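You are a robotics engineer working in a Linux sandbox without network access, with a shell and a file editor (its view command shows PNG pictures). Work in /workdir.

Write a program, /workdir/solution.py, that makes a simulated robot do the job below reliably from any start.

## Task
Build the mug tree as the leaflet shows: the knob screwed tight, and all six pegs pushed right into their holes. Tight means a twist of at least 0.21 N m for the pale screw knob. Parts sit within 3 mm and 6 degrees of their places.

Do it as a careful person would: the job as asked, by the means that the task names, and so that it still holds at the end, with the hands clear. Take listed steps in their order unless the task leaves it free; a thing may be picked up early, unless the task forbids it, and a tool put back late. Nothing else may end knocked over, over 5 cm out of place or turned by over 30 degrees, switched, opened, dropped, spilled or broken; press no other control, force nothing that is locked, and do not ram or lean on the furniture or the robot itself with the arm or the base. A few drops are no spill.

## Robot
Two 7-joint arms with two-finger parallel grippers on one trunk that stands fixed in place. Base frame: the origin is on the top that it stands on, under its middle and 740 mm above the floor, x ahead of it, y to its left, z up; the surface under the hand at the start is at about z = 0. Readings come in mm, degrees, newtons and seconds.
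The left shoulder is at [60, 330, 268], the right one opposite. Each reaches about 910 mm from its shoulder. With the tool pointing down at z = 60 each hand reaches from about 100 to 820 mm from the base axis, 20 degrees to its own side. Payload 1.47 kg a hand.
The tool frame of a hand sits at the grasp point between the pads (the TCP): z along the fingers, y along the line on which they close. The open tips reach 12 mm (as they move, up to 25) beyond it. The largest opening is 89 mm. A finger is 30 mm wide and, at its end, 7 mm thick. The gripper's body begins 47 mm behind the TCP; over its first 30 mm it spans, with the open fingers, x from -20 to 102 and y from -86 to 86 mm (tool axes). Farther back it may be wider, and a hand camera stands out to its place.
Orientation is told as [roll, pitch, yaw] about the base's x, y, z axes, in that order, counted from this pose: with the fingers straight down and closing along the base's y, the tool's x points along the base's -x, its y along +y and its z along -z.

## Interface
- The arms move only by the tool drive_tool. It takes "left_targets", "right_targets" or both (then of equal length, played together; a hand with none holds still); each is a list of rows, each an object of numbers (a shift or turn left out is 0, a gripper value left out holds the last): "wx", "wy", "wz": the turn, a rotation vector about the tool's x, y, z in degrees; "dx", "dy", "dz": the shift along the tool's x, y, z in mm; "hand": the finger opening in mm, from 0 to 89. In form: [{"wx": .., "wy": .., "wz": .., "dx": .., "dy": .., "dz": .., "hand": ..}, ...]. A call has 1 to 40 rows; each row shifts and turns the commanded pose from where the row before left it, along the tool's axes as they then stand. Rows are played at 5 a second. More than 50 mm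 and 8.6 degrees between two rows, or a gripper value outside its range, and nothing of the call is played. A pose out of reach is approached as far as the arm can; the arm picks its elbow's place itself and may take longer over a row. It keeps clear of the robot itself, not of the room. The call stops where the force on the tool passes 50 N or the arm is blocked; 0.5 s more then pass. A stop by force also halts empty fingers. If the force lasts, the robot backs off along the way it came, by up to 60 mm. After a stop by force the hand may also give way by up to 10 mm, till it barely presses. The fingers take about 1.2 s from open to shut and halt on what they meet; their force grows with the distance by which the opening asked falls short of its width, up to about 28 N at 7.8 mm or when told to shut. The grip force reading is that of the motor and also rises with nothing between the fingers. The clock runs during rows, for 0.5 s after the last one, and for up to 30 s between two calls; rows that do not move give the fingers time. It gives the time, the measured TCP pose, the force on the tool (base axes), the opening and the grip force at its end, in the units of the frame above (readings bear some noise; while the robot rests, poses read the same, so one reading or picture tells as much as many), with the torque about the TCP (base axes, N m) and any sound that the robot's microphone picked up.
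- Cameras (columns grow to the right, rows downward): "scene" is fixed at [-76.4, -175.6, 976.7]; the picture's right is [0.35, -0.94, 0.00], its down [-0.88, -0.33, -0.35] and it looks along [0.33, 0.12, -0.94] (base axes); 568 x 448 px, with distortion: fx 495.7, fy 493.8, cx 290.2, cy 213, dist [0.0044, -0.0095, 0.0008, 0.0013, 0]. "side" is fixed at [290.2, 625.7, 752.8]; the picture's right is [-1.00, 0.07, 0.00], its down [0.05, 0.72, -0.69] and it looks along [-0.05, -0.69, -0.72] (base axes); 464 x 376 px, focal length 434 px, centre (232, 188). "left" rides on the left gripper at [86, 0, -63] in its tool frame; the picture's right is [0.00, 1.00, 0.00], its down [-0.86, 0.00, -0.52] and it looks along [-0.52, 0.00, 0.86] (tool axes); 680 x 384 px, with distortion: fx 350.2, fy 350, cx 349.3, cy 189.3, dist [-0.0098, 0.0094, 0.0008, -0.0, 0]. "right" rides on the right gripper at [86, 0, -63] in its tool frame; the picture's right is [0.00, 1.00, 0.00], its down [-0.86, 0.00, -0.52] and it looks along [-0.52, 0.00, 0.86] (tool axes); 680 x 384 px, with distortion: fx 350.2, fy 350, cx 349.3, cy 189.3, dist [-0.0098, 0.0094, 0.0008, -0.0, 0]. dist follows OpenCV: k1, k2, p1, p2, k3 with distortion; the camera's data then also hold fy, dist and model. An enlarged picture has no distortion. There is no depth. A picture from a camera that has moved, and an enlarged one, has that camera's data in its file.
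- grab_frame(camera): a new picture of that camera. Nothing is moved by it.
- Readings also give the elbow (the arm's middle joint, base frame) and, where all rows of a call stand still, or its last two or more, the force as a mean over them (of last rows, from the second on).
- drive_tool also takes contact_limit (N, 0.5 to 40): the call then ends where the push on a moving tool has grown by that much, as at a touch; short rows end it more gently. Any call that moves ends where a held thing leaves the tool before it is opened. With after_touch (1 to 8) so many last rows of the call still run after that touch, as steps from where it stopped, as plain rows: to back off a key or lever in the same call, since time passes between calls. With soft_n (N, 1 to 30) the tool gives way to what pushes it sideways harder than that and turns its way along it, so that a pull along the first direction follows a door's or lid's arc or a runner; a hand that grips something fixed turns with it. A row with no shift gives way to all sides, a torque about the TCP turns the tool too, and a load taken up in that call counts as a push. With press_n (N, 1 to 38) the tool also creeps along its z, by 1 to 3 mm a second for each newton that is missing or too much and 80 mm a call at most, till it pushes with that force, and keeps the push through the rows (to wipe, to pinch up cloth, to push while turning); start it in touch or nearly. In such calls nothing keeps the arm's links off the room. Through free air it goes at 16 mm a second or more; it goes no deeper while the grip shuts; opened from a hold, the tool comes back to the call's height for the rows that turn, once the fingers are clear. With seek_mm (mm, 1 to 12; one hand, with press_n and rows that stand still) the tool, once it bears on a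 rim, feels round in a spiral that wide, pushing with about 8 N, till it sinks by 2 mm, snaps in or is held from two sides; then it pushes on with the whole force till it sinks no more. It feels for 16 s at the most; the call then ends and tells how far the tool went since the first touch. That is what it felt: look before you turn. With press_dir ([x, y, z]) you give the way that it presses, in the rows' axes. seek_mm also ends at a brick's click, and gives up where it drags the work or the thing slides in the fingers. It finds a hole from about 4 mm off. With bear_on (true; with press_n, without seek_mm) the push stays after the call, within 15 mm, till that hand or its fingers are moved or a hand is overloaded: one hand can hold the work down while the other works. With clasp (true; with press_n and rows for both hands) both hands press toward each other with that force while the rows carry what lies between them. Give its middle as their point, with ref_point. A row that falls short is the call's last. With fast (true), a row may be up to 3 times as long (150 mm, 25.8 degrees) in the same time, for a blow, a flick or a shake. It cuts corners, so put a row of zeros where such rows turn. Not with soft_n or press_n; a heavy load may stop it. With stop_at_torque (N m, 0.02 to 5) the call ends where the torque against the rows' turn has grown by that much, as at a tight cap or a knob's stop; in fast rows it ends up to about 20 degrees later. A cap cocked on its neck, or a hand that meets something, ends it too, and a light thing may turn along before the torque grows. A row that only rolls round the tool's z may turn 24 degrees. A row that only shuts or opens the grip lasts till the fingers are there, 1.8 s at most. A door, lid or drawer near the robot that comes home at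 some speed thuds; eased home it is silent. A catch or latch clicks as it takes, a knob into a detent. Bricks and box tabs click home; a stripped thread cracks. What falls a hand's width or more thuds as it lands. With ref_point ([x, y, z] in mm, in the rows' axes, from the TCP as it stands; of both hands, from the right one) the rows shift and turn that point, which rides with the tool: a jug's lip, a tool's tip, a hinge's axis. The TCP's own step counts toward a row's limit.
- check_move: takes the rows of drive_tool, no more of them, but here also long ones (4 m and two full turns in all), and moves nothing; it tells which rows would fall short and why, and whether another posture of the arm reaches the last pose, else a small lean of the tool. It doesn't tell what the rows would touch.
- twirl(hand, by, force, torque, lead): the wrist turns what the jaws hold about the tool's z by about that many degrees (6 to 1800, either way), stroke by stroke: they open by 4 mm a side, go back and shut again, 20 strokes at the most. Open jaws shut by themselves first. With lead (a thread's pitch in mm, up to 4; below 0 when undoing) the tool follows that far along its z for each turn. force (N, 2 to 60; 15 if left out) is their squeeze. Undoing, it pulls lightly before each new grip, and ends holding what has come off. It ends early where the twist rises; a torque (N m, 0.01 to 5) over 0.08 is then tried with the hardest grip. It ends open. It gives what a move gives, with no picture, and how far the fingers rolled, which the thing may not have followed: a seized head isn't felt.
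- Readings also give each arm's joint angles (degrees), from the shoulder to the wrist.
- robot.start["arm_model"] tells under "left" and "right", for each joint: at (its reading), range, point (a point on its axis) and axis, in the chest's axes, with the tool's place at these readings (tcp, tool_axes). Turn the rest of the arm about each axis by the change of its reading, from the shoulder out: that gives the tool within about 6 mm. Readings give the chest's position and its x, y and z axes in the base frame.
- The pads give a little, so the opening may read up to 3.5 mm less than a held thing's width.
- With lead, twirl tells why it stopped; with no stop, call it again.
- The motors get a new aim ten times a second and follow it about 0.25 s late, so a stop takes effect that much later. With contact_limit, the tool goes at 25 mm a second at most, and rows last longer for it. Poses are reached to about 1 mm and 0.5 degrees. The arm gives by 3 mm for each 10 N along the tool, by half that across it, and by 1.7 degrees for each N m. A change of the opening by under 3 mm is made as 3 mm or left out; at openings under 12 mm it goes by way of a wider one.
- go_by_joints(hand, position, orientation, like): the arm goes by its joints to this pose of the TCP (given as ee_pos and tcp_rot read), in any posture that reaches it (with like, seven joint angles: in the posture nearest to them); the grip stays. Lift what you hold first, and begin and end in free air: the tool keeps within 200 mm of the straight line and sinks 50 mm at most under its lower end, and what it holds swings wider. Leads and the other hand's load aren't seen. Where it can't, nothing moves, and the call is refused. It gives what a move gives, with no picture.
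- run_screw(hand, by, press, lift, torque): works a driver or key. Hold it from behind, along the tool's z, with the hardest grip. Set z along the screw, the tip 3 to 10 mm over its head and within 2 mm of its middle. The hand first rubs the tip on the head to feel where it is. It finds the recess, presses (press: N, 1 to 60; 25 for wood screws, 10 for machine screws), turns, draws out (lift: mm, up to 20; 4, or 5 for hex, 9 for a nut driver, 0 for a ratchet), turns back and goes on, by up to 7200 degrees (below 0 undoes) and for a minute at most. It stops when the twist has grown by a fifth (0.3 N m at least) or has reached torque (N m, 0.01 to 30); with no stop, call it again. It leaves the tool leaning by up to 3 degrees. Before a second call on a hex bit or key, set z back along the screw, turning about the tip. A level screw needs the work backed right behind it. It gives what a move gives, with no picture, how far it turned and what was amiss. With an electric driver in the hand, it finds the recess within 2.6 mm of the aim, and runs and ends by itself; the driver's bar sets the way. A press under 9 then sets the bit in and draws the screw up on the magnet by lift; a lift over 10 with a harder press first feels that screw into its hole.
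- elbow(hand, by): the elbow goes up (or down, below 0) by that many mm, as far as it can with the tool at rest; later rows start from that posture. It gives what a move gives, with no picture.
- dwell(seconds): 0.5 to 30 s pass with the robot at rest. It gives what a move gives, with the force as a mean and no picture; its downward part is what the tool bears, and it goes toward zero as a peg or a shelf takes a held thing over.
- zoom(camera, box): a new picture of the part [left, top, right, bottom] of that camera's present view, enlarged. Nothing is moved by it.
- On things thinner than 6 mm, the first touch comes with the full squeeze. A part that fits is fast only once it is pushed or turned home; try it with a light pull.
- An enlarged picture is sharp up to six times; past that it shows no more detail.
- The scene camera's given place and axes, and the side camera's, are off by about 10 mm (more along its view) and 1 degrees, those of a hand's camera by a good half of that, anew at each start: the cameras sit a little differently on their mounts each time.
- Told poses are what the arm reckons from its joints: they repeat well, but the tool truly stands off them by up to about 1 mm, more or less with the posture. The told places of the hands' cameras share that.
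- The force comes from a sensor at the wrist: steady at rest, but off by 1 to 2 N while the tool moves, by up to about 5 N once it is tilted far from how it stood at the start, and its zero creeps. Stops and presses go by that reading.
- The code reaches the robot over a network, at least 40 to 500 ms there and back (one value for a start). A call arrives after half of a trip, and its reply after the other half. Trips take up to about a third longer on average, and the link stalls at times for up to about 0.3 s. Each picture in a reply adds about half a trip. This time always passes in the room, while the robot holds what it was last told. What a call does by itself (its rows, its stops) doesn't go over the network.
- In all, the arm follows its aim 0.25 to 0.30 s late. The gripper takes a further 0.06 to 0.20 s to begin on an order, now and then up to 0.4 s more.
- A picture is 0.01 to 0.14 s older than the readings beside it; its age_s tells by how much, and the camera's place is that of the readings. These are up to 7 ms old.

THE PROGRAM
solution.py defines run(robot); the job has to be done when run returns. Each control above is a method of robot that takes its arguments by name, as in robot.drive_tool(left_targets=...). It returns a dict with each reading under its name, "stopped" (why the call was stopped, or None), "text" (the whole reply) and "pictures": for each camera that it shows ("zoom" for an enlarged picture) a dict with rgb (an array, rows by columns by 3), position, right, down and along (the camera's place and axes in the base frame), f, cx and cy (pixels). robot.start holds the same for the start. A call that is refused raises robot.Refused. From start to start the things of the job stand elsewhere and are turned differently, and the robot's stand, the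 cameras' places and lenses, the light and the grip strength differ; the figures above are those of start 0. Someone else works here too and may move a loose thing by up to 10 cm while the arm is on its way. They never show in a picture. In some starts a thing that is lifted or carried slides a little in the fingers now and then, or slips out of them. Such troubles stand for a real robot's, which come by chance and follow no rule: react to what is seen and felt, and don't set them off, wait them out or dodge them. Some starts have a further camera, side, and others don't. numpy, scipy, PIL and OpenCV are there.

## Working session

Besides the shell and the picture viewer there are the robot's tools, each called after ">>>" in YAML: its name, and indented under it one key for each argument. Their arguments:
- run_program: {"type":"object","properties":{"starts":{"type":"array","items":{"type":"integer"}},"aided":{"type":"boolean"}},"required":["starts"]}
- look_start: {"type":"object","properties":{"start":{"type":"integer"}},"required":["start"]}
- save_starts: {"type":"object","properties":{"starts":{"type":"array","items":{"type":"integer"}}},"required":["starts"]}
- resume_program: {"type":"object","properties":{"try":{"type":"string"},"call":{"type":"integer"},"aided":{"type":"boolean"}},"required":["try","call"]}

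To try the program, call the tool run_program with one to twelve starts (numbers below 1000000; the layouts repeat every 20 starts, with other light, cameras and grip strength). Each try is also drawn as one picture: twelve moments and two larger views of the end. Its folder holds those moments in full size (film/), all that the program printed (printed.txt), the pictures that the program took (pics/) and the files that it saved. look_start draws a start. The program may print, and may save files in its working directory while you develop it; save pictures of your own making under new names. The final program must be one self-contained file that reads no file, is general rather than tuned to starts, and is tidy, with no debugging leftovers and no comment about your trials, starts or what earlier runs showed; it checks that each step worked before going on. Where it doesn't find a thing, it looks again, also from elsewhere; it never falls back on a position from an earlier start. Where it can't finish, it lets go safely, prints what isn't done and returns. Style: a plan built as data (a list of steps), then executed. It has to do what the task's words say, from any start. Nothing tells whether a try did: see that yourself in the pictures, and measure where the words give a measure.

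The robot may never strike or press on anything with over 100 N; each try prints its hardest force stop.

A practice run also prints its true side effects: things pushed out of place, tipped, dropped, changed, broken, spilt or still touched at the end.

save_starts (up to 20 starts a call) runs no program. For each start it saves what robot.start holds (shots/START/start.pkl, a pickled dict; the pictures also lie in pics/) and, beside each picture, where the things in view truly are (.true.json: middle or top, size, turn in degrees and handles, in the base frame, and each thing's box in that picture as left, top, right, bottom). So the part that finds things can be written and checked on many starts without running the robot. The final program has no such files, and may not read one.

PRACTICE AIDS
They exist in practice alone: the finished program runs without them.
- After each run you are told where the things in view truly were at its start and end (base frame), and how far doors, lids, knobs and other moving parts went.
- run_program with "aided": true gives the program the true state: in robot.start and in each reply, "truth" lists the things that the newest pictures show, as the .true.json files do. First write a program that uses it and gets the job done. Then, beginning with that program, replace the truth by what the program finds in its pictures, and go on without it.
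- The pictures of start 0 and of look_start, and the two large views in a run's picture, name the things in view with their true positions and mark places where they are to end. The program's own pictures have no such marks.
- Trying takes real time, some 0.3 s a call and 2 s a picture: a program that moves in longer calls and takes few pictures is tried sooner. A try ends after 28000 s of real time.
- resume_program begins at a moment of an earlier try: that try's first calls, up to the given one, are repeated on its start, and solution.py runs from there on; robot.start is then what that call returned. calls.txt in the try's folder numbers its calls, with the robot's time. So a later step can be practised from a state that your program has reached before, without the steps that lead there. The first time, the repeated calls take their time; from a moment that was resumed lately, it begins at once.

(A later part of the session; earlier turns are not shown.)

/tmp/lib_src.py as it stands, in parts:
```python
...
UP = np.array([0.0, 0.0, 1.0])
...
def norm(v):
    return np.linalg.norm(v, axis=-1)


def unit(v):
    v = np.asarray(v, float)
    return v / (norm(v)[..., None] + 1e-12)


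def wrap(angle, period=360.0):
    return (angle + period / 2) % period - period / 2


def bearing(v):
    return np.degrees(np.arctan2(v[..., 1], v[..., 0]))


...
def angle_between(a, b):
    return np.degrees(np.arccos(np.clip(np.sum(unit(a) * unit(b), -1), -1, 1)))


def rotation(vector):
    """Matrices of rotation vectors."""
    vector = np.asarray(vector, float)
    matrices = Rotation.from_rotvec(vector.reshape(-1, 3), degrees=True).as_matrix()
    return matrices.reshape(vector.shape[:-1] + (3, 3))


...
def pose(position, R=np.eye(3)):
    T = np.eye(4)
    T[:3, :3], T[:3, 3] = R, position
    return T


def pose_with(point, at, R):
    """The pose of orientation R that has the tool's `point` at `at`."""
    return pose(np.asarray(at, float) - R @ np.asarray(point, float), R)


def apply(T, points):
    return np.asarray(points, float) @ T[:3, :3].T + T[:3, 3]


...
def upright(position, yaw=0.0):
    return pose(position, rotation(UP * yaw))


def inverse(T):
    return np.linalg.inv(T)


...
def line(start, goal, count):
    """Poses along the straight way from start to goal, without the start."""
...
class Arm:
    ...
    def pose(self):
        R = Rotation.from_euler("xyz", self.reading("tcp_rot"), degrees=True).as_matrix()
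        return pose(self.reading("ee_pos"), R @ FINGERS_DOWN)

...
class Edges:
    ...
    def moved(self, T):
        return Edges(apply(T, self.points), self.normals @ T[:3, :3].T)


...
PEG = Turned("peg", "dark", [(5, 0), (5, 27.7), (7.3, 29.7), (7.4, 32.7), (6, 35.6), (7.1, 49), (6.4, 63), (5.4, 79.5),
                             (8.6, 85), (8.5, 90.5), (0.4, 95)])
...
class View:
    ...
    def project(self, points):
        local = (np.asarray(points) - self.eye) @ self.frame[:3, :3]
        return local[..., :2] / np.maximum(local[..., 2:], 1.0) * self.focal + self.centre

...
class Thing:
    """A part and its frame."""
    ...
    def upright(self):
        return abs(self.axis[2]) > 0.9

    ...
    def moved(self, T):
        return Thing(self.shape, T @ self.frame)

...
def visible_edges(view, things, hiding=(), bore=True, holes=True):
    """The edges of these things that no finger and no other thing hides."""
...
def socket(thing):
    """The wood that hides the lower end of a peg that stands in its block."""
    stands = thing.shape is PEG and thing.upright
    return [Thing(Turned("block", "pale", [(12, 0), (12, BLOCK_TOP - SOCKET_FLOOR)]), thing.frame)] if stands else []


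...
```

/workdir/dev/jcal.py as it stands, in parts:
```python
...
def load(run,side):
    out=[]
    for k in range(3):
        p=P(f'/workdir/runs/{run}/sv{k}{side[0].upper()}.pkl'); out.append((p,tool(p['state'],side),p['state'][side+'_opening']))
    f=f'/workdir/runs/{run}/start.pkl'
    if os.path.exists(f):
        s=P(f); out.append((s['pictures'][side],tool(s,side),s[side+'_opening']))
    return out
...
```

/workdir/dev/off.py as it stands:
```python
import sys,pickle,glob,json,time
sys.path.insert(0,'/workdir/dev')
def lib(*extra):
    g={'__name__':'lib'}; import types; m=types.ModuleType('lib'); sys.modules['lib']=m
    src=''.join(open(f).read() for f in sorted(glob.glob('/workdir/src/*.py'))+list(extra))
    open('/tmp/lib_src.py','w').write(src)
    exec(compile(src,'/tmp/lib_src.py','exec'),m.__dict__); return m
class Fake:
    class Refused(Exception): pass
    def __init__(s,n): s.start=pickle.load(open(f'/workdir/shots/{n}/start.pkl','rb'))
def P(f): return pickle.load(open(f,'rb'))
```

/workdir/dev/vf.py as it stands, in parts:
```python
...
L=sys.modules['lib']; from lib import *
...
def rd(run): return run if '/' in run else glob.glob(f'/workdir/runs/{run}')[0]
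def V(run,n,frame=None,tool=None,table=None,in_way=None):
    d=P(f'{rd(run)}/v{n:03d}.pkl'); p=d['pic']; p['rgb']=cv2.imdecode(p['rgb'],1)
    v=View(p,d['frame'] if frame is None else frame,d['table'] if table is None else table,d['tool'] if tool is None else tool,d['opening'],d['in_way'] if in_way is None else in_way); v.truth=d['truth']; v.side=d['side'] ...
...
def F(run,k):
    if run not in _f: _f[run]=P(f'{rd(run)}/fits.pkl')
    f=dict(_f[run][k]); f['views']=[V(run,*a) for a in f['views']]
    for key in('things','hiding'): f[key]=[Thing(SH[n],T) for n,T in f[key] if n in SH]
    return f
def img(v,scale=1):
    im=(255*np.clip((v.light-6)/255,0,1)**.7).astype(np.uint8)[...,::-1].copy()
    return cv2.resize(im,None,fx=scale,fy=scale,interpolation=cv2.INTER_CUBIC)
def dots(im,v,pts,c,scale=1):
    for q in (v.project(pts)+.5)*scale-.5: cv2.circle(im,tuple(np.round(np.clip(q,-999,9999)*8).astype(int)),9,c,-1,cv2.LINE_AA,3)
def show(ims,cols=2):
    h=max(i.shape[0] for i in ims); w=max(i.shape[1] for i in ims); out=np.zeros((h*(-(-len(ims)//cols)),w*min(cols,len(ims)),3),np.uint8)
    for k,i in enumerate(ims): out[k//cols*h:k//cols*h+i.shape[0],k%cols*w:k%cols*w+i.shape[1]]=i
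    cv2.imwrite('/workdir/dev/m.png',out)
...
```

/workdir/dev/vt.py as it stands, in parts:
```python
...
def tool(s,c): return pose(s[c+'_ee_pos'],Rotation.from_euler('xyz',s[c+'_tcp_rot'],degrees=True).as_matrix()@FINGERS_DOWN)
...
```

```bash
cd /workdir; cat dev/vf.py; python3 - <<'EOF'
import pickle
for n in (74,75):
    d=pickle.load(open(f'runs/021_start60/v{n:03d}.pkl','rb'))
    for t in d['truth']: print(t)
EOF
grep MOUNT runs/021_start*/log.txt runs/020_start44/log.txt; S=1 N=1 C=2 python3 dev/vf.py 021_start60 103 106 108 111
```

```text
# view/redo logged fits: python3 dev/vf.py RUN fit#...   (red = prior, green = result)
import sys,os; sys.path.insert(0,'/workdir/dev')
from off import *
if 'lib' not in sys.modules: lib()
L=sys.modules['lib']; from lib import *
np.set_printoptions(suppress=True,linewidth=200,precision=2)
SH={s.name:s for s in (HUB,SPACER,COLLAR,KNOB,PEG,FOOT,ROD)}; SH['disc']=DISC; SH['block']=Turned("block","pale",[(12,0),(12,20)])
def rd(run): return run if '/' in run else glob.glob(f'/workdir/runs/{run}')[0]
def V(run,n,frame=None,tool=None,table=None,in_way=None):
    d=P(f'{rd(run)}/v{n:03d}.pkl'); p=d['pic']; p['rgb']=cv2.imdecode(p['rgb'],1)
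    v=View(p,d['frame'] if frame is None else frame,d['table'] if table is None else table,d['tool'] if tool is None else tool,d['opening'],d['in_way'] if in_way is None else in_way); v.truth=d['truth']; v.side=d['side']; v.n=n; return v
_f={}
def F(run,k):
    if run not in _f: _f[run]=P(f'{rd(run)}/fits.pkl')
    f=dict(_f[run][k]); f['views']=[V(run,*a) for a in f['views']]
    for key in('things','hiding'): f[key]=[Thing(SH[n],T) for n,T in f[key] if n in SH]
    return f
def img(v,scale=1):
    im=(255*np.clip((v.light-6)/255,0,1)**.7).astype(np.uint8)[...,::-1].copy()
    return cv2.resize(im,None,fx=scale,fy=scale,interpolation=cv2.INTER_CUBIC)
def dots(im,v,pts,c,scale=1):
    for q in (v.project(pts)+.5)*scale-.5: cv2.circle(im,tuple(np.round(np.clip(q,-999,9999)*8).astype(int)),9,c,-1,cv2.LINE_AA,3)
def show(ims,cols=2):
    h=max(i.shape[0] for i in ims); w=max(i.shape[1] for i in ims); out=np.zeros((h*(-(-len(ims)//cols)),w*min(cols,len(ims)),3),np.uint8)
    for k,i in enumerate(ims): out[k//cols*h:k//cols*h+i.shape[0],k%cols*w:k%cols*w+i.shape[1]]=i
    cv2.imwrite('/workdir/dev/m.png',out)
def drawfit(f,scale=1,motion=None):
    out=[]
    for v in f['views']:
        im=img(v,scale)
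        for M,c in((np.eye(4),(0,0,255)),(f['motion'] if motion is None else motion,(0,255,0))): dots(im,v,visible_edges(v,[t.moved(M) for t in f['things']],f['hiding'],**f['marks']).points,c,scale)
        out.append(im)
    return out
if __name__=='__main__':
    sc=float(os.environ.get('S',1)); show([i for k in sys.argv[2:] for i in (drawfit(F(sys.argv[1],int(k)),sc)[-int(os.environ.get('N',9)):] if k[0]!='v' else [img(V(sys.argv[1],int(k[1:])),sc)])],int(os.environ.get('C',2)))
{'name': 'mug tree foot', 'centre': [270.0, -27.0, 141.0], 'size': [160.0, 160.0, 281.0], 'yaw': -44.0, 'tilt': 0, 'foot_top_z': [0.0, 281.0]}
{'name': 'pale peg hub', 'centre': [270.0, -27.0, 225.0], 'size': [58.0, 58.0, 50.0], 'yaw': -60.0, 'tilt': 0, 'foot_top_z': [200.0, 250.0]}
{'name': 'dark mug peg', 'centre': [244.0, 16.0, 143.0], 'size': [17.0, 17.0, 95.0], 'yaw': -171.0, 'tilt': 52, 'foot_top_z': [105.0, 182.0]}
{'name': 'dark mug peg', 'centre': [185.0, -223.0, 56.0], 'size': [17.0, 17.0, 95.0], 'yaw': 77.0, 'tilt': 0, 'foot_top_z': [8.0, 103.0]}
{'name': 'dark mug peg', 'centre': [173.0, -270.0, 56.0], 'size': [17.0, 17.0, 95.0], 'yaw': 77.0, 'tilt': 0, 'foot_top_z': [8.0, 103.0]}
{'name': 'pale peg hub', 'centre': [270.0, -27.0, 123.0], 'size': [58.0, 58.0, 50.0], 'yaw': 121.0, 'tilt': 0, 'foot_top_z': [98.0, 148.0]}
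{'name': 'dark mug peg', 'centre': [319.0, -26.0, 143.0], 'size': [17.0, 17.0, 95.0], 'yaw': 134.0, 'tilt': 52, 'foot_top_z': [105.0, 182.0]}
{'name': 'dark mug peg', 'centre': [246.0, -70.0, 143.0], 'size': [17.0, 17.0, 95.0], 'yaw': 14.0, 'tilt': 52, 'foot_top_z': [105.0, 182.0]}
{'name': 'dark mug peg', 'centre': [314.0, -95.0, 275.0], 'size': [17.0, 17.0, 95.0], 'yaw': 67.0, 'tilt': 49, 'foot_top_z': [235.0, 314.0]}
{'name': 'long red spacer', 'centre': [270.0, -27.0, 174.0], 'size': [36.0, 36.0, 52.0], 'yaw': -32.0, 'tilt': 0, 'foot_top_z': [148.0, 200.0]}
{'name': 'short red collar', 'centre': [270.0, -27.0, 260.0], 'size': [36.0, 36.0, 20.0], 'yaw': 56.0, 'tilt': 0, 'foot_top_z': [250.0, 270.0]}
{'name': 'pale screw knob', 'centre': [270.0, -27.0, 294.0], 'size': [31.0, 31.0, 48.0], 'yaw': 16.0, 'tilt': 0, 'foot_top_z': [270.0, 318.0]}
{'name': 'peg block', 'centre': [208.0, -229.0, 14.0], 'size': [144.0, 92.0, 28.0], 'yaw': -103.0, 'tilt': 0, 'foot_top_z': [0.0, 28.0]}
{'name': 'mug tree leaflet', 'centre': [531.0, 143.0, 133.0], 'size': [420.0, 193.0, 265.0], 'yaw': -91.0, 'tilt': 0, 'foot_top_z': [0.0, 265.0]}
{'name': 'mug tree foot', 'centre': [270.0, -27.0, 141.0], 'size': [160.0, 160.0, 281.0], 'yaw': -44.0, 'tilt': 0, 'foot_top_z': [0.0, 281.0]}
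{'name': 'pale peg hub', 'centre': [270.0, -27.0, 225.0], 'size': [58.0, 58.0, 50.0], 'yaw': -60.0, 'tilt': 0, 'foot_top_z': [200.0, 250.0]}
{'name': 'dark mug peg', 'centre': [244.0, 16.0, 143.0], 'size': [17.0, 17.0, 95.0], 'yaw': -171.0, 'tilt': 52, 'foot_top_z': [105.0, 182.0]}
{'name': 'dark mug peg', 'centre': [185.0, -223.0, 56.0], 'size': [17.0, 17.0, 95.0], 'yaw': 77.0, 'tilt': 0, 'foot_top_z': [8.0, 103.0]}
{'name': 'dark mug peg', 'centre': [173.0, -270.0, 56.0], 'size': [17.0, 17.0, 95.0], 'yaw': 77.0, 'tilt': 0, 'foot_top_z': [8.0, 103.0]}
{'name': 'pale peg hub', 'centre': [270.0, -27.0, 123.0], 'size': [58.0, 58.0, 50.0], 'yaw': 121.0, 'tilt': 0, 'foot_top_z': [98.0, 148.0]}
{'name': 'dark mug peg', 'centre': [319.0, -26.0, 143.0], 'size': [17.0, 17.0, 95.0], 'yaw': 134.0, 'tilt': 52, 'foot_top_z': [105.0, 182.0]}
{'name': 'dark mug peg', 'centre': [246.0, -70.0, 143.0], 'size': [17.0, 17.0, 95.0], 'yaw': 14.0, 'tilt': 52, 'foot_top_z': [105.0, 182.0]}
{'name': 'dark mug peg', 'centre': [314.0, -95.0, 275.0], 'size': [17.0, 17.0, 95.0], 'yaw': 67.0, 'tilt': 49, 'foot_top_z': [235.0, 315.0]}
{'name': 'long red spacer', 'centre': [270.0, -27.0, 174.0], 'size': [36.0, 36.0, 52.0], 'yaw': -32.0, 'tilt': 0, 'foot_top_z': [148.0, 200.0]}
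{'name': 'short red collar', 'centre': [270.0, -27.0, 260.0], 'size': [36.0, 36.0, 20.0], 'yaw': 56.0, 'tilt': 0, 'foot_top_z': [250.0, 270.0]}
{'name': 'pale screw knob', 'centre': [270.0, -27.0, 294.0], 'size': [31.0, 31.0, 48.0], 'yaw': 16.0, 'tilt': 0, 'foot_top_z': [270.0, 318.0]}
{'name': 'peg block', 'centre': [208.0, -229.0, 14.0], 'size': [144.0, 92.0, 28.0], 'yaw': -103.0, 'tilt': 0, 'foot_top_z': [0.0, 28.0]}
{'name': 'mug tree leaflet', 'centre': [531.0, 143.0, 133.0], 'size': [420.0, 193.0, 265.0], 'yaw': -91.0, 'tilt': 0, 'foot_top_z': [0.0, 265.0]}
runs/021_start60/log.txt:  16.1 MOUNT [ 9.3  1.3 -4. ] [ 0.1  0.1 -0.2] 0.87
runs/021_start60/log.txt:  26.5 MOUNT [-1.8  1.6  2.5] [ 0.  -0.1 -0.3] 0.81
runs/021_start67/log.txt:  18.6 MOUNT [-0.2 -3.3 -7.9] [ 0.1  0.2  0. ] 0.83
runs/021_start67/log.txt:  30.8 MOUNT [ 6.1  7.3  8.8] [ 0.1  0.5  0.1] 0.84
runs/021_start71/log.txt:  16.1 MOUNT [ 5.6  4.3 -8.7] [ 0.  -0.3 -0. ] 0.94
runs/021_start71/log.txt:  26.6 MOUNT [-2.4  3.4  1.2] [ 0.1  0.5 -0. ] 0.86
runs/021_start73/log.txt:  16.3 MOUNT [-0.6  1.6  0.9] [-0.2  0.1  0.6] 0.85
runs/021_start73/log.txt:  27.6 MOUNT [ 0.6 -6.6 -8.3] [ 0.3 -0.3 -0.5] 0.78
runs/020_start44/log.txt:  18.4 MOUNT [ 0.5  3.7 -0.1] [ 0.1  0.4  0.3] 0.88
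runs/020_start44/log.txt:  34.3 MOUNT [  5.2   3.1  11.1] [ 0.2  0.   0.1] 0.75
```

View /workdir/dev/m.png

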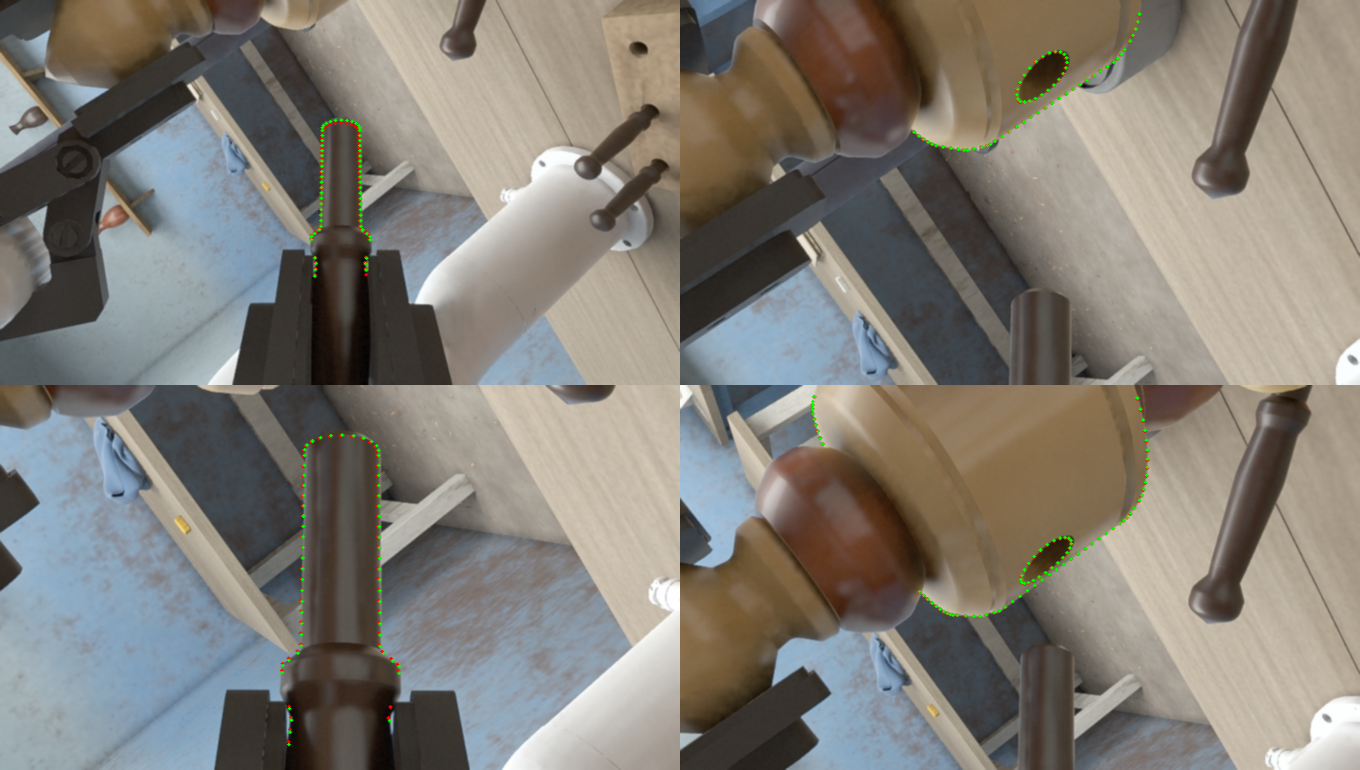

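```bash
cd /workdir; cat > dev/t30.py <<'EOF'
import sys,re; sys.path.insert(0,'/workdir/dev')
from vf import *
for run in sys.argv[1:]:
    print('####',run); log=open(f'{rd(run)}/log.txt').read().split('\n'); fits=P(f'{rd(run)}/fits.pkl'); rigid=None; grabs=0
    for i,l in enumerate(log):
        if 'take>confirm>settle' in l and "['peg']" in l:
            k=int(re.search(r'fit#(\d+)',l)[1]); f=fits[k]; n=f['views'][0][0]; tool=f['views'][0][2]; T=f['motion']@f['things'][0][1]
            tr=min((t for t in P(f'{rd(run)}/v{n:03d}.pkl')['truth'] if 'peg' in t['name'] and 'dark' in t['name']),key=lambda t:norm(t['centre']-apply(T,PEG.middle)))
            rigid=inverse(tool)@T; rigid[1,3]-=apply(rigid,PEG.middle)[1]; body=inverse(tool)@upright(T[:3,3],tr['yaw']); a=rigid[:3,2]
            print('GRASP t',l[:7],'lean %.0f'%np.degrees(np.arctan2(-a[0],-a[2])),'est-true',apply(T,PEG.middle)-tr['centre'],'tilt',tr['tilt']); grabs=0
        if 'measure_held' in l and ' peg ' in log[i-1] and rigid is not None:
            k=int(re.search(r'fit#(\d+)',l)[1]); f=fits[k]; n=f['views'][0][0]; d=P(f'{rd(run)}/v{n:03d}.pkl'); est=f['motion']@f['things'][0][1]; tool=d['tool']
            W=tool@est; c=[t for t in d['truth'] if 'dark' in t['name']]
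            if not c: continue
            tr=min(c,key=lambda t:norm(t['centre']-apply(W,PEG.middle)))
            sw=np.degrees(np.arctan2(-est[0,2],-est[2,2])-np.arctan2(-rigid[0,2],-rigid[2,2])); B=tool@body
            # true swivel from yaw & tilt
            def yt(s): R=tool[:3,:3]@rotation([0,s,0])@body[:3,:3]; return np.array([bearing(R[:,0]),np.degrees(np.arccos(R[2,2]))])
            ss=np.arange(-25,25,.25); e=[norm(wrap(yt(s)-[tr['yaw'],tr['tilt']])) for s in ss]
            Rp=rigid[:3,:3]; side=np.cross([0,1,0],Rp[:,2]); dt=est[:3,3]-rigid[:3,3]; dm=apply(inverse(tool),tr['centre'])-apply(rigid,PEG.middle); grabs+=1
            if grabs<=4 or os.environ.get('ALL'): print(f'   v{n} est: swivel {sw:5.1f} tip side {dt@side:5.1f} axial {dt@Rp[:,2]:5.1f} y {dt[1]:4.1f} | true: swivel {ss[np.argmin(e)]:5.1f} (res {min(e):.1f}) mid side {dm@side:5.1f} axial {dm@Rp[:,2]:5.1f} y {dm[1]:4.1f}')
EOF
python3 dev/t30.py 021_start60 021_start71 021_start73 2>&1 | cut -c1-160
```

```text
#### 021_start60
GRASP t  424.9  lean -0 est-true [-1.48 -0.96 -0.5 ] tilt 0
   v45 est: swivel   0.7 tip side  -0.3 axial  -0.7 y -0.1 | true: swivel -15.5 (res 1.8) mid side  -1.9 axial  -0.6 y  0.2
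   v47 est: swivel   0.8 tip side  -0.6 axial  -0.4 y -0.2 | true: swivel -15.8 (res 1.9) mid side  -2.5 axial   0.0 y  0.2
GRASP t  481.7  lean 0 est-true [-0.87  2.45 -0.5 ] tilt 0
   v54 est: swivel   0.7 tip side  -0.6 axial  -1.0 y  0.1 | true: swivel  -4.0 (res 0.2) mid side  -2.5 axial  -0.5 y  0.2
   v56 est: swivel   0.8 tip side  -0.8 axial  -0.9 y  0.1 | true: swivel  -3.5 (res 0.0) mid side  -2.1 axial  -0.9 y  0.6
GRASP t  541.0  lean -0 est-true [ 2.75  1.22 -0.5 ] tilt 0
   v63 est: swivel   0.8 tip side  -0.9 axial  -0.9 y -0.1 | true: swivel   0.8 (res 0.2) mid side  -2.3 axial  -0.1 y  0.2
   v65 est: swivel   0.9 tip side  -1.3 axial  -0.3 y -0.2 | true: swivel   0.8 (res 0.0) mid side  -3.2 axial  -0.1 y -0.2
GRASP t  591.8  lean 38 est-true [-4.44 -2.84 -0.5 ] tilt 0
   v72 est: swivel   2.7 tip side  -3.0 axial   0.5 y  0.1 | true: swivel  -0.5 (res 1.2) mid side  -5.5 axial   0.6 y -0.5
   v74 est: swivel   3.2 tip side  -4.2 axial   1.0 y  0.3 | true: swivel   0.2 (res 1.1) mid side  -5.2 axial   0.5 y -0.4
   v76 est: swivel   2.1 tip side  -3.8 axial   1.0 y  0.2 | true: swivel  -1.0 (res 1.0) mid side  -5.6 axial  -0.2 y  0.1
   v78 est: swivel   4.4 tip side  -5.5 axial   1.2 y  0.4 | true: swivel   0.0 (res 0.7) mid side  -5.1 axial  -0.6 y -0.1
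GRASP t  709.7  lean 38 est-true [-5.71 -1.42 -0.5 ] tilt 0
   v103 est: swivel   2.2 tip side  -4.3 axial  -3.1 y -0.4 | true: swivel  11.5 (res 3.9) mid side  -4.5 axial  -4.0 y  0.1
   v105 est: swivel   4.1 tip side  -5.8 axial  -2.8 y -0.4 | true: swivel  12.2 (res 3.9) mid side  -4.6 axial  -4.1 y -0.0
   v107 est: swivel   4.3 tip side  -5.6 axial  -2.7 y -0.5 | true: swivel  12.0 (res 4.5) mid side  -4.5 axial  -4.1 y  0.4
   v109 est: swivel   5.4 tip side  -6.4 axial  -2.5 y -0.4 | true: swivel  12.0 (res 4.3) mid side  -4.3 axial  -3.8 y  0.2
GRASP t  865.8  lean 38 est-true [-5.4  -1.47 -0.5 ] tilt 0
   v146 est: swivel   5.0 tip side  -4.5 axial   1.7 y  0.0 | true: swivel   0.5 (res 0.1) mid side  -6.5 axial   1.0 y  0.1
   v148 est: swivel   4.6 tip side  -4.8 axial   1.8 y  0.1 | true: swivel   0.0 (res 0.1) mid side  -6.7 axial   1.1 y -0.1
   v150 est: swivel   4.7 tip side  -4.9 axial   1.7 y  0.4 | true: swivel   2.0 (res 0.2) mid side  -6.0 axial   0.8 y -0.1
   v152 est: swivel   4.5 tip side  -5.0 axial   1.8 y  0.8 | true: swivel   2.2 (res 0.2) mid side  -6.6 axial   1.5 y  0.2
GRASP t 1079.3  lean 48 est-true [ 1.95 -1.1  -0.2 ] tilt 89
   v202 est: swivel  -3.2 tip side   2.3 axial  -0.3 y -0.5 | true: swivel  24.8 (res 49.7) mid side   0.2 axial  -2.0 y -0.9
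   v204 est: swivel  -2.6 tip side   1.5 axial  -0.2 y -0.5 | true: swivel  24.8 (res 49.5) mid side   0.2 axial  -1.7 y  0.4
#### 021_start71
GRASP t  403.0  lean 0 est-true [-2.41 -1.24 -0.5 ] tilt 0
   v45 est: swivel   0.7 tip side   0.5 axial  -0.8 y  0.0 | true: swivel   0.5 (res 0.1) mid side  -1.7 axial  -0.7 y -0.1
   v47 est: swivel   0.9 tip side  -0.0 axial  -0.3 y  0.1 | true: swivel  -0.5 (res 0.4) mid side  -1.4 axial  -0.4 y  0.5
GRASP t  451.4  lean -0 est-true [-0.91 -2.34 -0.5 ] tilt 0
   v54 est: swivel   0.4 tip side  -0.0 axial  -0.9 y -0.1 | true: swivel  -0.5 (res 0.1) mid side  -2.0 axial  -0.1 y -0.1
   v56 est: swivel   0.6 tip side  -0.4 axial  -0.8 y -0.1 | true: swivel   0.2 (res 0.4) mid side  -1.9 axial  -1.0 y -0.6
   v58 est: swivel   0.0 tip side   0.7 axial  -0.6 y  0.4 | true: swivel  -1.0 (res 0.9) mid side  -2.0 axial  -0.8 y -0.0
   v60 est: swivel  -0.2 tip side   0.4 axial  -0.4 y  0.6 | true: swivel  -0.8 (res 1.1) mid side  -1.6 axial  -0.5 y  0.3
GRASP t  532.6  lean 0 est-true [-2.97 -0.46 -0.5 ] tilt 0
   v79 est: swivel  -0.2 tip side   0.2 axial  -0.8 y  0.1 | true: swivel   0.5 (res 0.7) mid side  -2.5 axial   0.7 y -0.3
   v81 est: swivel   0.1 tip side  -0.5 axial   0.2 y  0.2 | true: swivel   0.8 (res 0.3) mid side  -3.2 axial   0.3 y -0.5
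GRASP t  585.9  lean 0 est-true [ 0.49  2.1  -0.5 ] tilt 0
   v88 est: swivel   0.5 tip side  -0.2 axial  -0.5 y  0.4 | true: swivel  -0.2 (res 0.2) mid side  -2.0 axial   0.4 y -0.4
   v90 est: swivel   0.7 tip side  -0.7 axial  -0.0 y  0.5 | true: swivel   1.0 (res 0.9) mid side  -2.5 axial  -0.0 y -0.6
GRASP t  641.5  lean 38 est-true [-5.69 -1.6  -0.5 ] tilt 0
   v97 est: swivel   6.9 tip side  -4.9 axial   0.4 y  0.0 | true: swivel -12.8 (res 1.1) mid side  -6.3 axial  -0.2 y -0.0
   v99 est: swivel   4.2 tip side  -3.8 axial   0.3 y  0.2 | true: swivel -11.8 (res 2.3) mid side  -5.4 axial  -0.1 y -0.5
   v101 est: swivel   2.5 tip side  -2.4 axial  -0.2 y  0.4 | true: swivel -13.5 (res 3.6) mid side  -6.6 axial  -0.8 y -0.4
   v103 est: swivel   4.9 tip side  -5.1 axial   0.5 y  0.5 | true: swivel -13.2 (res 2.4) mid side  -6.3 axial  -0.2 y -0.5
GRASP t  859.0  lean 38 est-true [-4.18 -5.04 -0.5 ] tilt 0
   v153 est: swivel   3.6 tip side  -3.3 axial  -0.7 y  0.2 | true: swivel   0.8 (res 0.3) mid side  -6.1 axial  -0.8 y -0.5
   v155 est: swivel   4.1 tip side  -4.6 axial  -0.2 y  0.3 | true: swivel   1.2 (res 0.1) mid side  -6.3 axial  -1.7 y -0.5
   v157 est: swivel   2.2 tip side  -2.9 axial  -0.6 y  0.2 | true: swivel   0.0 (res 0.4) mid side  -6.0 axial  -1.4 y  0.1
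   v159 est: swivel   2.8 tip side  -4.3 axial  -0.1 y  0.3 | true: swivel   0.2 (res 0.5) mid side  -7.0 axial  -1.4 y -0.2
GRASP t 1018.6  lean 48 est-true [ 1.55 -1.09 -0.2 ] tilt 89
   v187 est: swivel  -7.4 tip side   6.1 axial  -1.7 y  0.7 | true: swivel  24.8 (res 51.2) mid side  -0.4 axial  -2.7 y -0.5
   v189 est: swivel  -0.5 tip side   2.1 axial  -0.7 y  0.8 | true: swivel  24.8 (res 51.5) mid side   0.1 axial  -2.8 y  0.1
GRASP t 1074.5  lean 48 est-true [ 1.63 -0.89 -0.2 ] tilt 89
   v196 est: swivel  -1.0 tip side   1.8 axial  -0.4 y -0.6 | true: swivel  24.8 (res 81.9) mid side   0.7 axial  -3.1 y -0.1
   v198 est: swivel  -0.6 tip side   1.4 axial  -0.4 y -0.5 | true: swivel  24.8 (res 82.1) mid side   0.1 axial  -2.3 y -0.9
#### 021_start73
GRASP t  379.2  lean -0 est-true [-3.17 -1.72 -0.5 ] tilt 0
   v40 est: swivel   0.9 tip side  -1.1 axial  -1.0 y -0.4 | true: swivel  -0.2 (res 1.1) mid side  -3.1 axial  -0.5 y  0.5
   v42 est: swivel   0.8 tip side  -1.2 axial  -0.9 y -0.4 | true: swivel   0.8 (res 0.6) mid side  -3.0 axial  -0.5 y  0.4
   v44 est: swivel   2.1 tip side   1.5 axial   1.0 y  0.3 | true: swivel   3.5 (res 0.5) mid side  -1.8 axial   3.6 y -0.5
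   v46 est: swivel   2.3 tip side   1.0 axial   1.5 y  0.5 | true: swivel   4.0 (res 1.0) mid side  -2.0 axial   3.8 y -0.0
GRASP t  479.4  lean 0 est-true [-0.24 -3.18 -0.5 ] tilt 0
   v65 est: swivel   1.1 tip side  -1.2 axial  -1.0 y -0.6 | true: swivel  -1.0 (res 0.9) mid side  -3.6 axial  -0.0 y  0.5
   v67 est: swivel   0.8 tip side  -1.4 axial  -0.9 y -0.7 | true: swivel   0.0 (res 1.2) mid side  -3.7 axial  -0.3 y  0.3
GRASP t  541.5  lean 0 est-true [-3.83 -0.69 -0.5 ] tilt 0
   v74 est: swivel   0.9 tip side  -1.0 axial  -1.6 y -0.4 | true: swivel   1.5 (res 0.8) mid side  -3.5 axial  -0.5 y -0.1
   v76 est: swivel   1.1 tip side  -1.2 axial  -1.5 y -0.4 | true: swivel   0.0 (res 1.0) mid side  -3.4 axial  -0.3 y -0.1
GRASP t  582.3  lean -0 est-true [-1.4  -3.77 -0.5 ] tilt 0
   v81 est: swivel   0.7 tip side  -0.7 axial  -3.8 y -0.0 | true: swivel  -2.8 (res 0.1) mid side  -3.9 axial  -2.8 y  0.4
   v83 est: swivel   0.9 tip side  -1.0 axial  -4.0 y -0.0 | true: swivel  -2.5 (res 0.3) mid side  -2.9 axial  -3.2 y  0.4
GRASP t  644.4  lean -0 est-true [-1.03  1.05 -0.5 ] tilt 0
   v90 est: swivel   1.6 tip side  -0.6 axial   0.5 y -0.2 | true: swivel   0.2 (res 1.2) mid side  -2.1 axial   0.1 y -0.2
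   v92 est: swivel   0.8 tip side   0.2 axial  -0.3 y -0.3 | true: swivel   2.0 (res 1.4) mid side  -2.9 axial   0.1 y  0.1
   v94 est: swivel   0.7 tip side   0.3 axial  -0.7 y -0.4 | true: swivel   0.8 (res 0.9) mid side  -2.7 axial  -0.2 y -0.6
GRASP t  715.0  lean -0 est-true [-3.38 -0.57 -0.5 ] tilt 0
   v101 est: swivel   0.8 tip side  -0.6 axial  -1.5 y -0.0 | true: swivel   1.0 (res 0.1) mid side  -3.6 axial  -0.5 y  0.7
   v103 est: swivel   1.0 tip side  -1.0 axial  -1.4 y -0.0 | true: swivel   0.0 (res 0.1) mid side  -3.4 axial  -0.5 y  0.3
```

```bash
cd /workdir; grep -E "\['peg'\]" runs/021_start60/log.txt | grep -E "confirm" | cut -c1-170 | head -12; cat > dev/t31.py <<'EOF'
import sys,re; sys.path.insert(0,'/workdir/dev')
from vf import *
ims=[]
for k in map(int,sys.argv[2:]):
    f=F(sys.argv[1],k); v=f['views'][0]; est=f['things'][0].moved(f['motion'])
    tr=min((t for t in v.truth if 'dark' in t['name']),key=lambda t:norm(t['centre']-est.middle)); true=Thing(PEG,pose([*tr['centre'][:2],8]))
    sc=3; im=img(v,sc)
    for t,c in((true,(0,0,255)),(est,(0,255,0))): dots(im,v,visible_edges(v,[t],L.socket(t)).points,c,sc)
    c=(v.project(est.middle+UP*10)*sc).astype(int); im=cv2.copyMakeBorder(im,400,400,400,400,0); ims.append(im[c[1]+400-380:c[1]+400+380,c[0]+400-160:c[0]+400+160])
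show(ims,4)
EOF
python3 dev/t31.py 021_start60 $(grep -E "\['peg'\]" runs/021_start60/log.txt | grep -E "confirm" | grep -oE "fit#[0-9]+" | cut -c5- | sed -n '5,8p')
```

```text
 418.0    fit#59 inspect>confirm>settle v[43] ['peg'] d[ 0.8 -0.3  0. ] r[ 0.  0.  0.] -> [ 243.  -187.3    8. ] yaw0.0 ag0.88 n102
 424.9    fit#60 take>confirm>settle v[44] ['peg'] d[-2.4 -1.6  0. ] r[ 0.  0.  0.] -> [ 240.5 -189.     8. ] yaw0.0 ag1.00 n77
 473.8    fit#73 inspect>confirm>settle v[52] ['peg'] d[ 0.7 -1.   0. ] r[ 0.  0.  0.] -> [ 196.3 -177.2    8. ] yaw0.0 ag0.90 n100
 481.7    fit#74 take>confirm>settle v[53] ['peg'] d[-1.2  2.7  0. ] r[ 0.  0.  0.] -> [ 195.1 -174.5    8. ] yaw0.0 ag1.00 n80
 534.7    fit#87 inspect>confirm>settle v[61] ['peg'] d[ 0.4 -0.9  0. ] r[ 0.  0.  0.] -> [ 230.9 -234.4    8. ] yaw0.0 ag0.87 n103
 541.0    fit#88 take>confirm>settle v[62] ['peg'] d[ 2.9  1.6  0. ] r[ 0.  0.  0.] -> [ 233.7 -232.8    8. ] yaw0.0 ag0.97 n77
 585.6    fit#101 inspect>confirm>settle v[70] ['peg'] d[-4.4 -3.3  0. ] r[ 0.  0.  0.] -> [ 216.2 -283.3    8. ] yaw0.0 ag0.85 n124
 591.8    fit#102 take>confirm>settle v[71] ['peg'] d[-0.6 -0.5  0. ] r[ 0.  0.  0.] -> [ 215.6 -283.8    8. ] yaw0.0 ag1.00 n80
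 703.6    fit#167 inspect>confirm>settle v[101] ['peg'] d[-3.8 -0.7  0. ] r[ 0.  0.  0.] -> [ 181.  -223.8    8. ] yaw0.0 ag0.96 n123
 709.7    fit#168 take>confirm>settle v[102] ['peg'] d[-1.7 -0.6  0. ] r[ 0.  0.  0.] -> [ 179.3 -224.4    8. ] yaw0.0 ag1.00 n78
 860.1    fit#263 inspect>confirm>settle v[144] ['peg'] d[-4.9 -1.6  0. ] r[ 0.  0.  0.] -> [ 169.4 -270.5    8. ] yaw0.0 ag0.94 n123
 865.8    fit#264 take>confirm>settle v[145] ['peg'] d[-1.8 -1.   0. ] r[ 0.  0.  0.] -> [ 167.6 -271.5    8. ] yaw0.0 ag1.00 n80
```

View /workdir/dev/m.png

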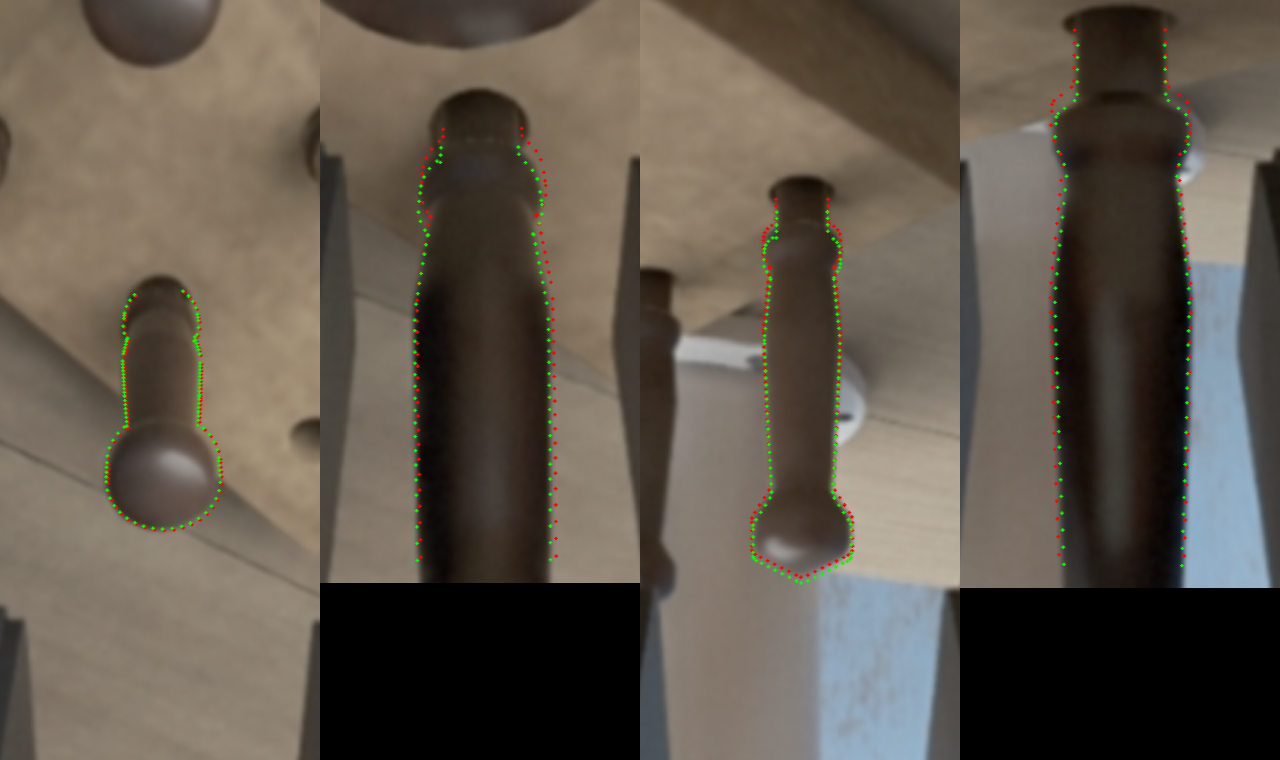

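```bash
cd /workdir; cat > dev/t32.py <<'EOF'
# collect peg views with true poses
import sys,re; sys.path.insert(0,'/workdir/dev')
from vf import *
def collect(run):
    out=[]; log=open(f'{rd(run)}/log.txt').read().split('\n'); fits=P(f'{rd(run)}/fits.pkl'); rigid=None
    for i,l in enumerate(log):
        m=re.search(r'fit#(\d+)',l)
        if not m: continue
        f=fits[int(m[1])]
        if f['things'][0][0]!='peg': continue
        n=f['views'][0][0]; d=P(f'{rd(run)}/v{n:03d}.pkl'); T=f['motion']@f['things'][0][1]; c=[t for t in d['truth'] if 'dark' in t['name']]
        if not c: continue
        if 'confirm' in l:
            tr=min(c,key=lambda t:norm(t['centre']-apply(T,PEG.middle)))
            rigid=None
            if tr['tilt']==0 and norm(tr['centre']-apply(T,PEG.middle))<9:
                out.append((run,n,'stand',pose([*tr['centre'][:2],8]))); rigid=(inverse(d['tool']))[:3,:3]; cnt=0
        elif 'measure_held' in l and rigid is not None:
            cnt+=1; W=d['tool']@T; tr=min(c,key=lambda t:norm(t['centre']-apply(W,PEG.middle)))
            if cnt<=2 and norm(tr['centre']-apply(W,PEG.middle))<6: out.append((run,n,'held',pose_with(PEG.middle,tr['centre'],d['tool'][:3,:3]@rigid)))
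        elif 'seated' in l:
            tr=min(c,key=lambda t:norm(t['centre']-apply(T,PEG.middle))); foot=[t for t in d['truth'] if 'foot' in t['name']]
            if foot: 
                b=bearing(np.subtract(tr['centre'],foot[0]['centre'])); out.append((run,n,'seated',pose_with(PEG.middle,tr['centre'],rotation(UP*b)@rotation([0,tr['tilt'],0]))))
    return out
if __name__=='__main__':
    import pickle
    A=[x for r in ('021_start60','021_start71','021_start73','020_start44') for x in collect(r)]; pickle.dump(A,open('/tmp/pegviews.pkl','wb'))
    ims=[]
    for run,n,kind,T in A:
        v=V(run,n); mid=apply(T,PEG.middle); sight=unit(mid-v.eye); ang=angle_between(sight,T[:3,2]); px=norm(mid-v.eye)/v.focal[0]
        print(run,n,kind,'angle %.0f px %.2f'%(ang,px))
EOF
python3 dev/t32.py | awk '{print $3, $5, $7}' | sort | uniq -c | sort -k2,2 -k3n | awk '{printf "%s:%s/%s/%s  ", $1,$2,$3,$4}'
```

```text
1:held/96/0.24  2:held/96/0.12  1:held/97/0.12  1:held/97/0.23  1:held/98/0.24  2:held/98/0.12  2:held/131/0.11  2:held/131/0.22  3:held/132/0.11  4:held/132/0.22  1:held/133/0.11  1:held/133/0.23  2:held/133/0.22  2:held/134/0.22  3:held/134/0.11  2:held/135/0.11  3:held/135/0.22  1:held/136/0.11  2:seated/101/0.29  2:seated/103/0.29  1:seated/110/0.29  3:seated/147/0.29  3:seated/148/0.29  1:seated/149/0.29  3:seated/150/0.29  3:seated/151/0.29  2:seated/152/0.29  3:seated/153/0.29  1:seated/154/0.29  1:stand/96/0.31  1:stand/96/0.32  1:stand/97/0.31  2:stand/97/0.32  1:stand/117/0.56  4:stand/117/0.55  1:stand/131/0.36  2:stand/131/0.37  3:stand/132/0.36  1:stand/133/0.33  2:stand/133/0.30  2:stand/133/0.31  2:stand/134/0.30  3:stand/134/0.33  2:stand/135/0.33  1:stand/136/0.33  1:stand/151/0.58  1:stand/152/0.57  1:stand/152/0.59  3:stand/152/0.58  2:stand/154/0.55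  1:stand/155/0.52  5:stand/155/0.53  5:stand/155/0.56  1:stand/156/0.53  
```

```bash
cd /workdir; cat > dev/t33.py <<'EOF'
import sys,pickle; sys.path.insert(0,'/workdir/dev')
from vf import *
A=pickle.load(open('/tmp/pegviews.pkl','rb')); ims=[]; S=12
for run,n,kind,T in A:
    v=V(run,n); mid=apply(T,PEG.middle); sight=unit(mid-v.eye); ang=angle_between(sight,T[:3,2]); px=norm(mid-v.eye)/v.focal[0]
    if not(ang<112 and (px<.13 or kind=='seated') or (kind=='held' and ang<100 and len(ims)<2)): continue
    side=unit(np.cross(sight,T[:3,2])); zz,rr=np.meshgrid(np.arange(-3,99,1/S),np.arange(-11,11,1/S))
    pts=T[:3,3]+zz[...,None]*T[:3,2]+rr[...,None]*side; px=v.project(pts).astype(np.float32)
    im=cv2.remap(img(v),px,None,cv2.INTER_CUBIC)
    for s in(-1,1): cv2.polylines(im,[np.c_[(PEG.profile[:,1]+3)*S,(s*PEG.profile[:,0]+11)*S].round().astype(np.int32)],False,(0,0,255),1)
    for z in range(0,96,5): cv2.line(im,((z+3)*S,0),((z+3)*S,8+8*(z%10==0)),(0,255,0),1)
    cv2.putText(im,f'{run} {n} {kind} {ang:.0f}',(5,255),0,.5,(0,255,255)); ims.append(im)
show([ims[k] for k in (0,1,3,-3,-2,-1)],1)
EOF
python3 dev/t33.py
```

```text
(no output)
```

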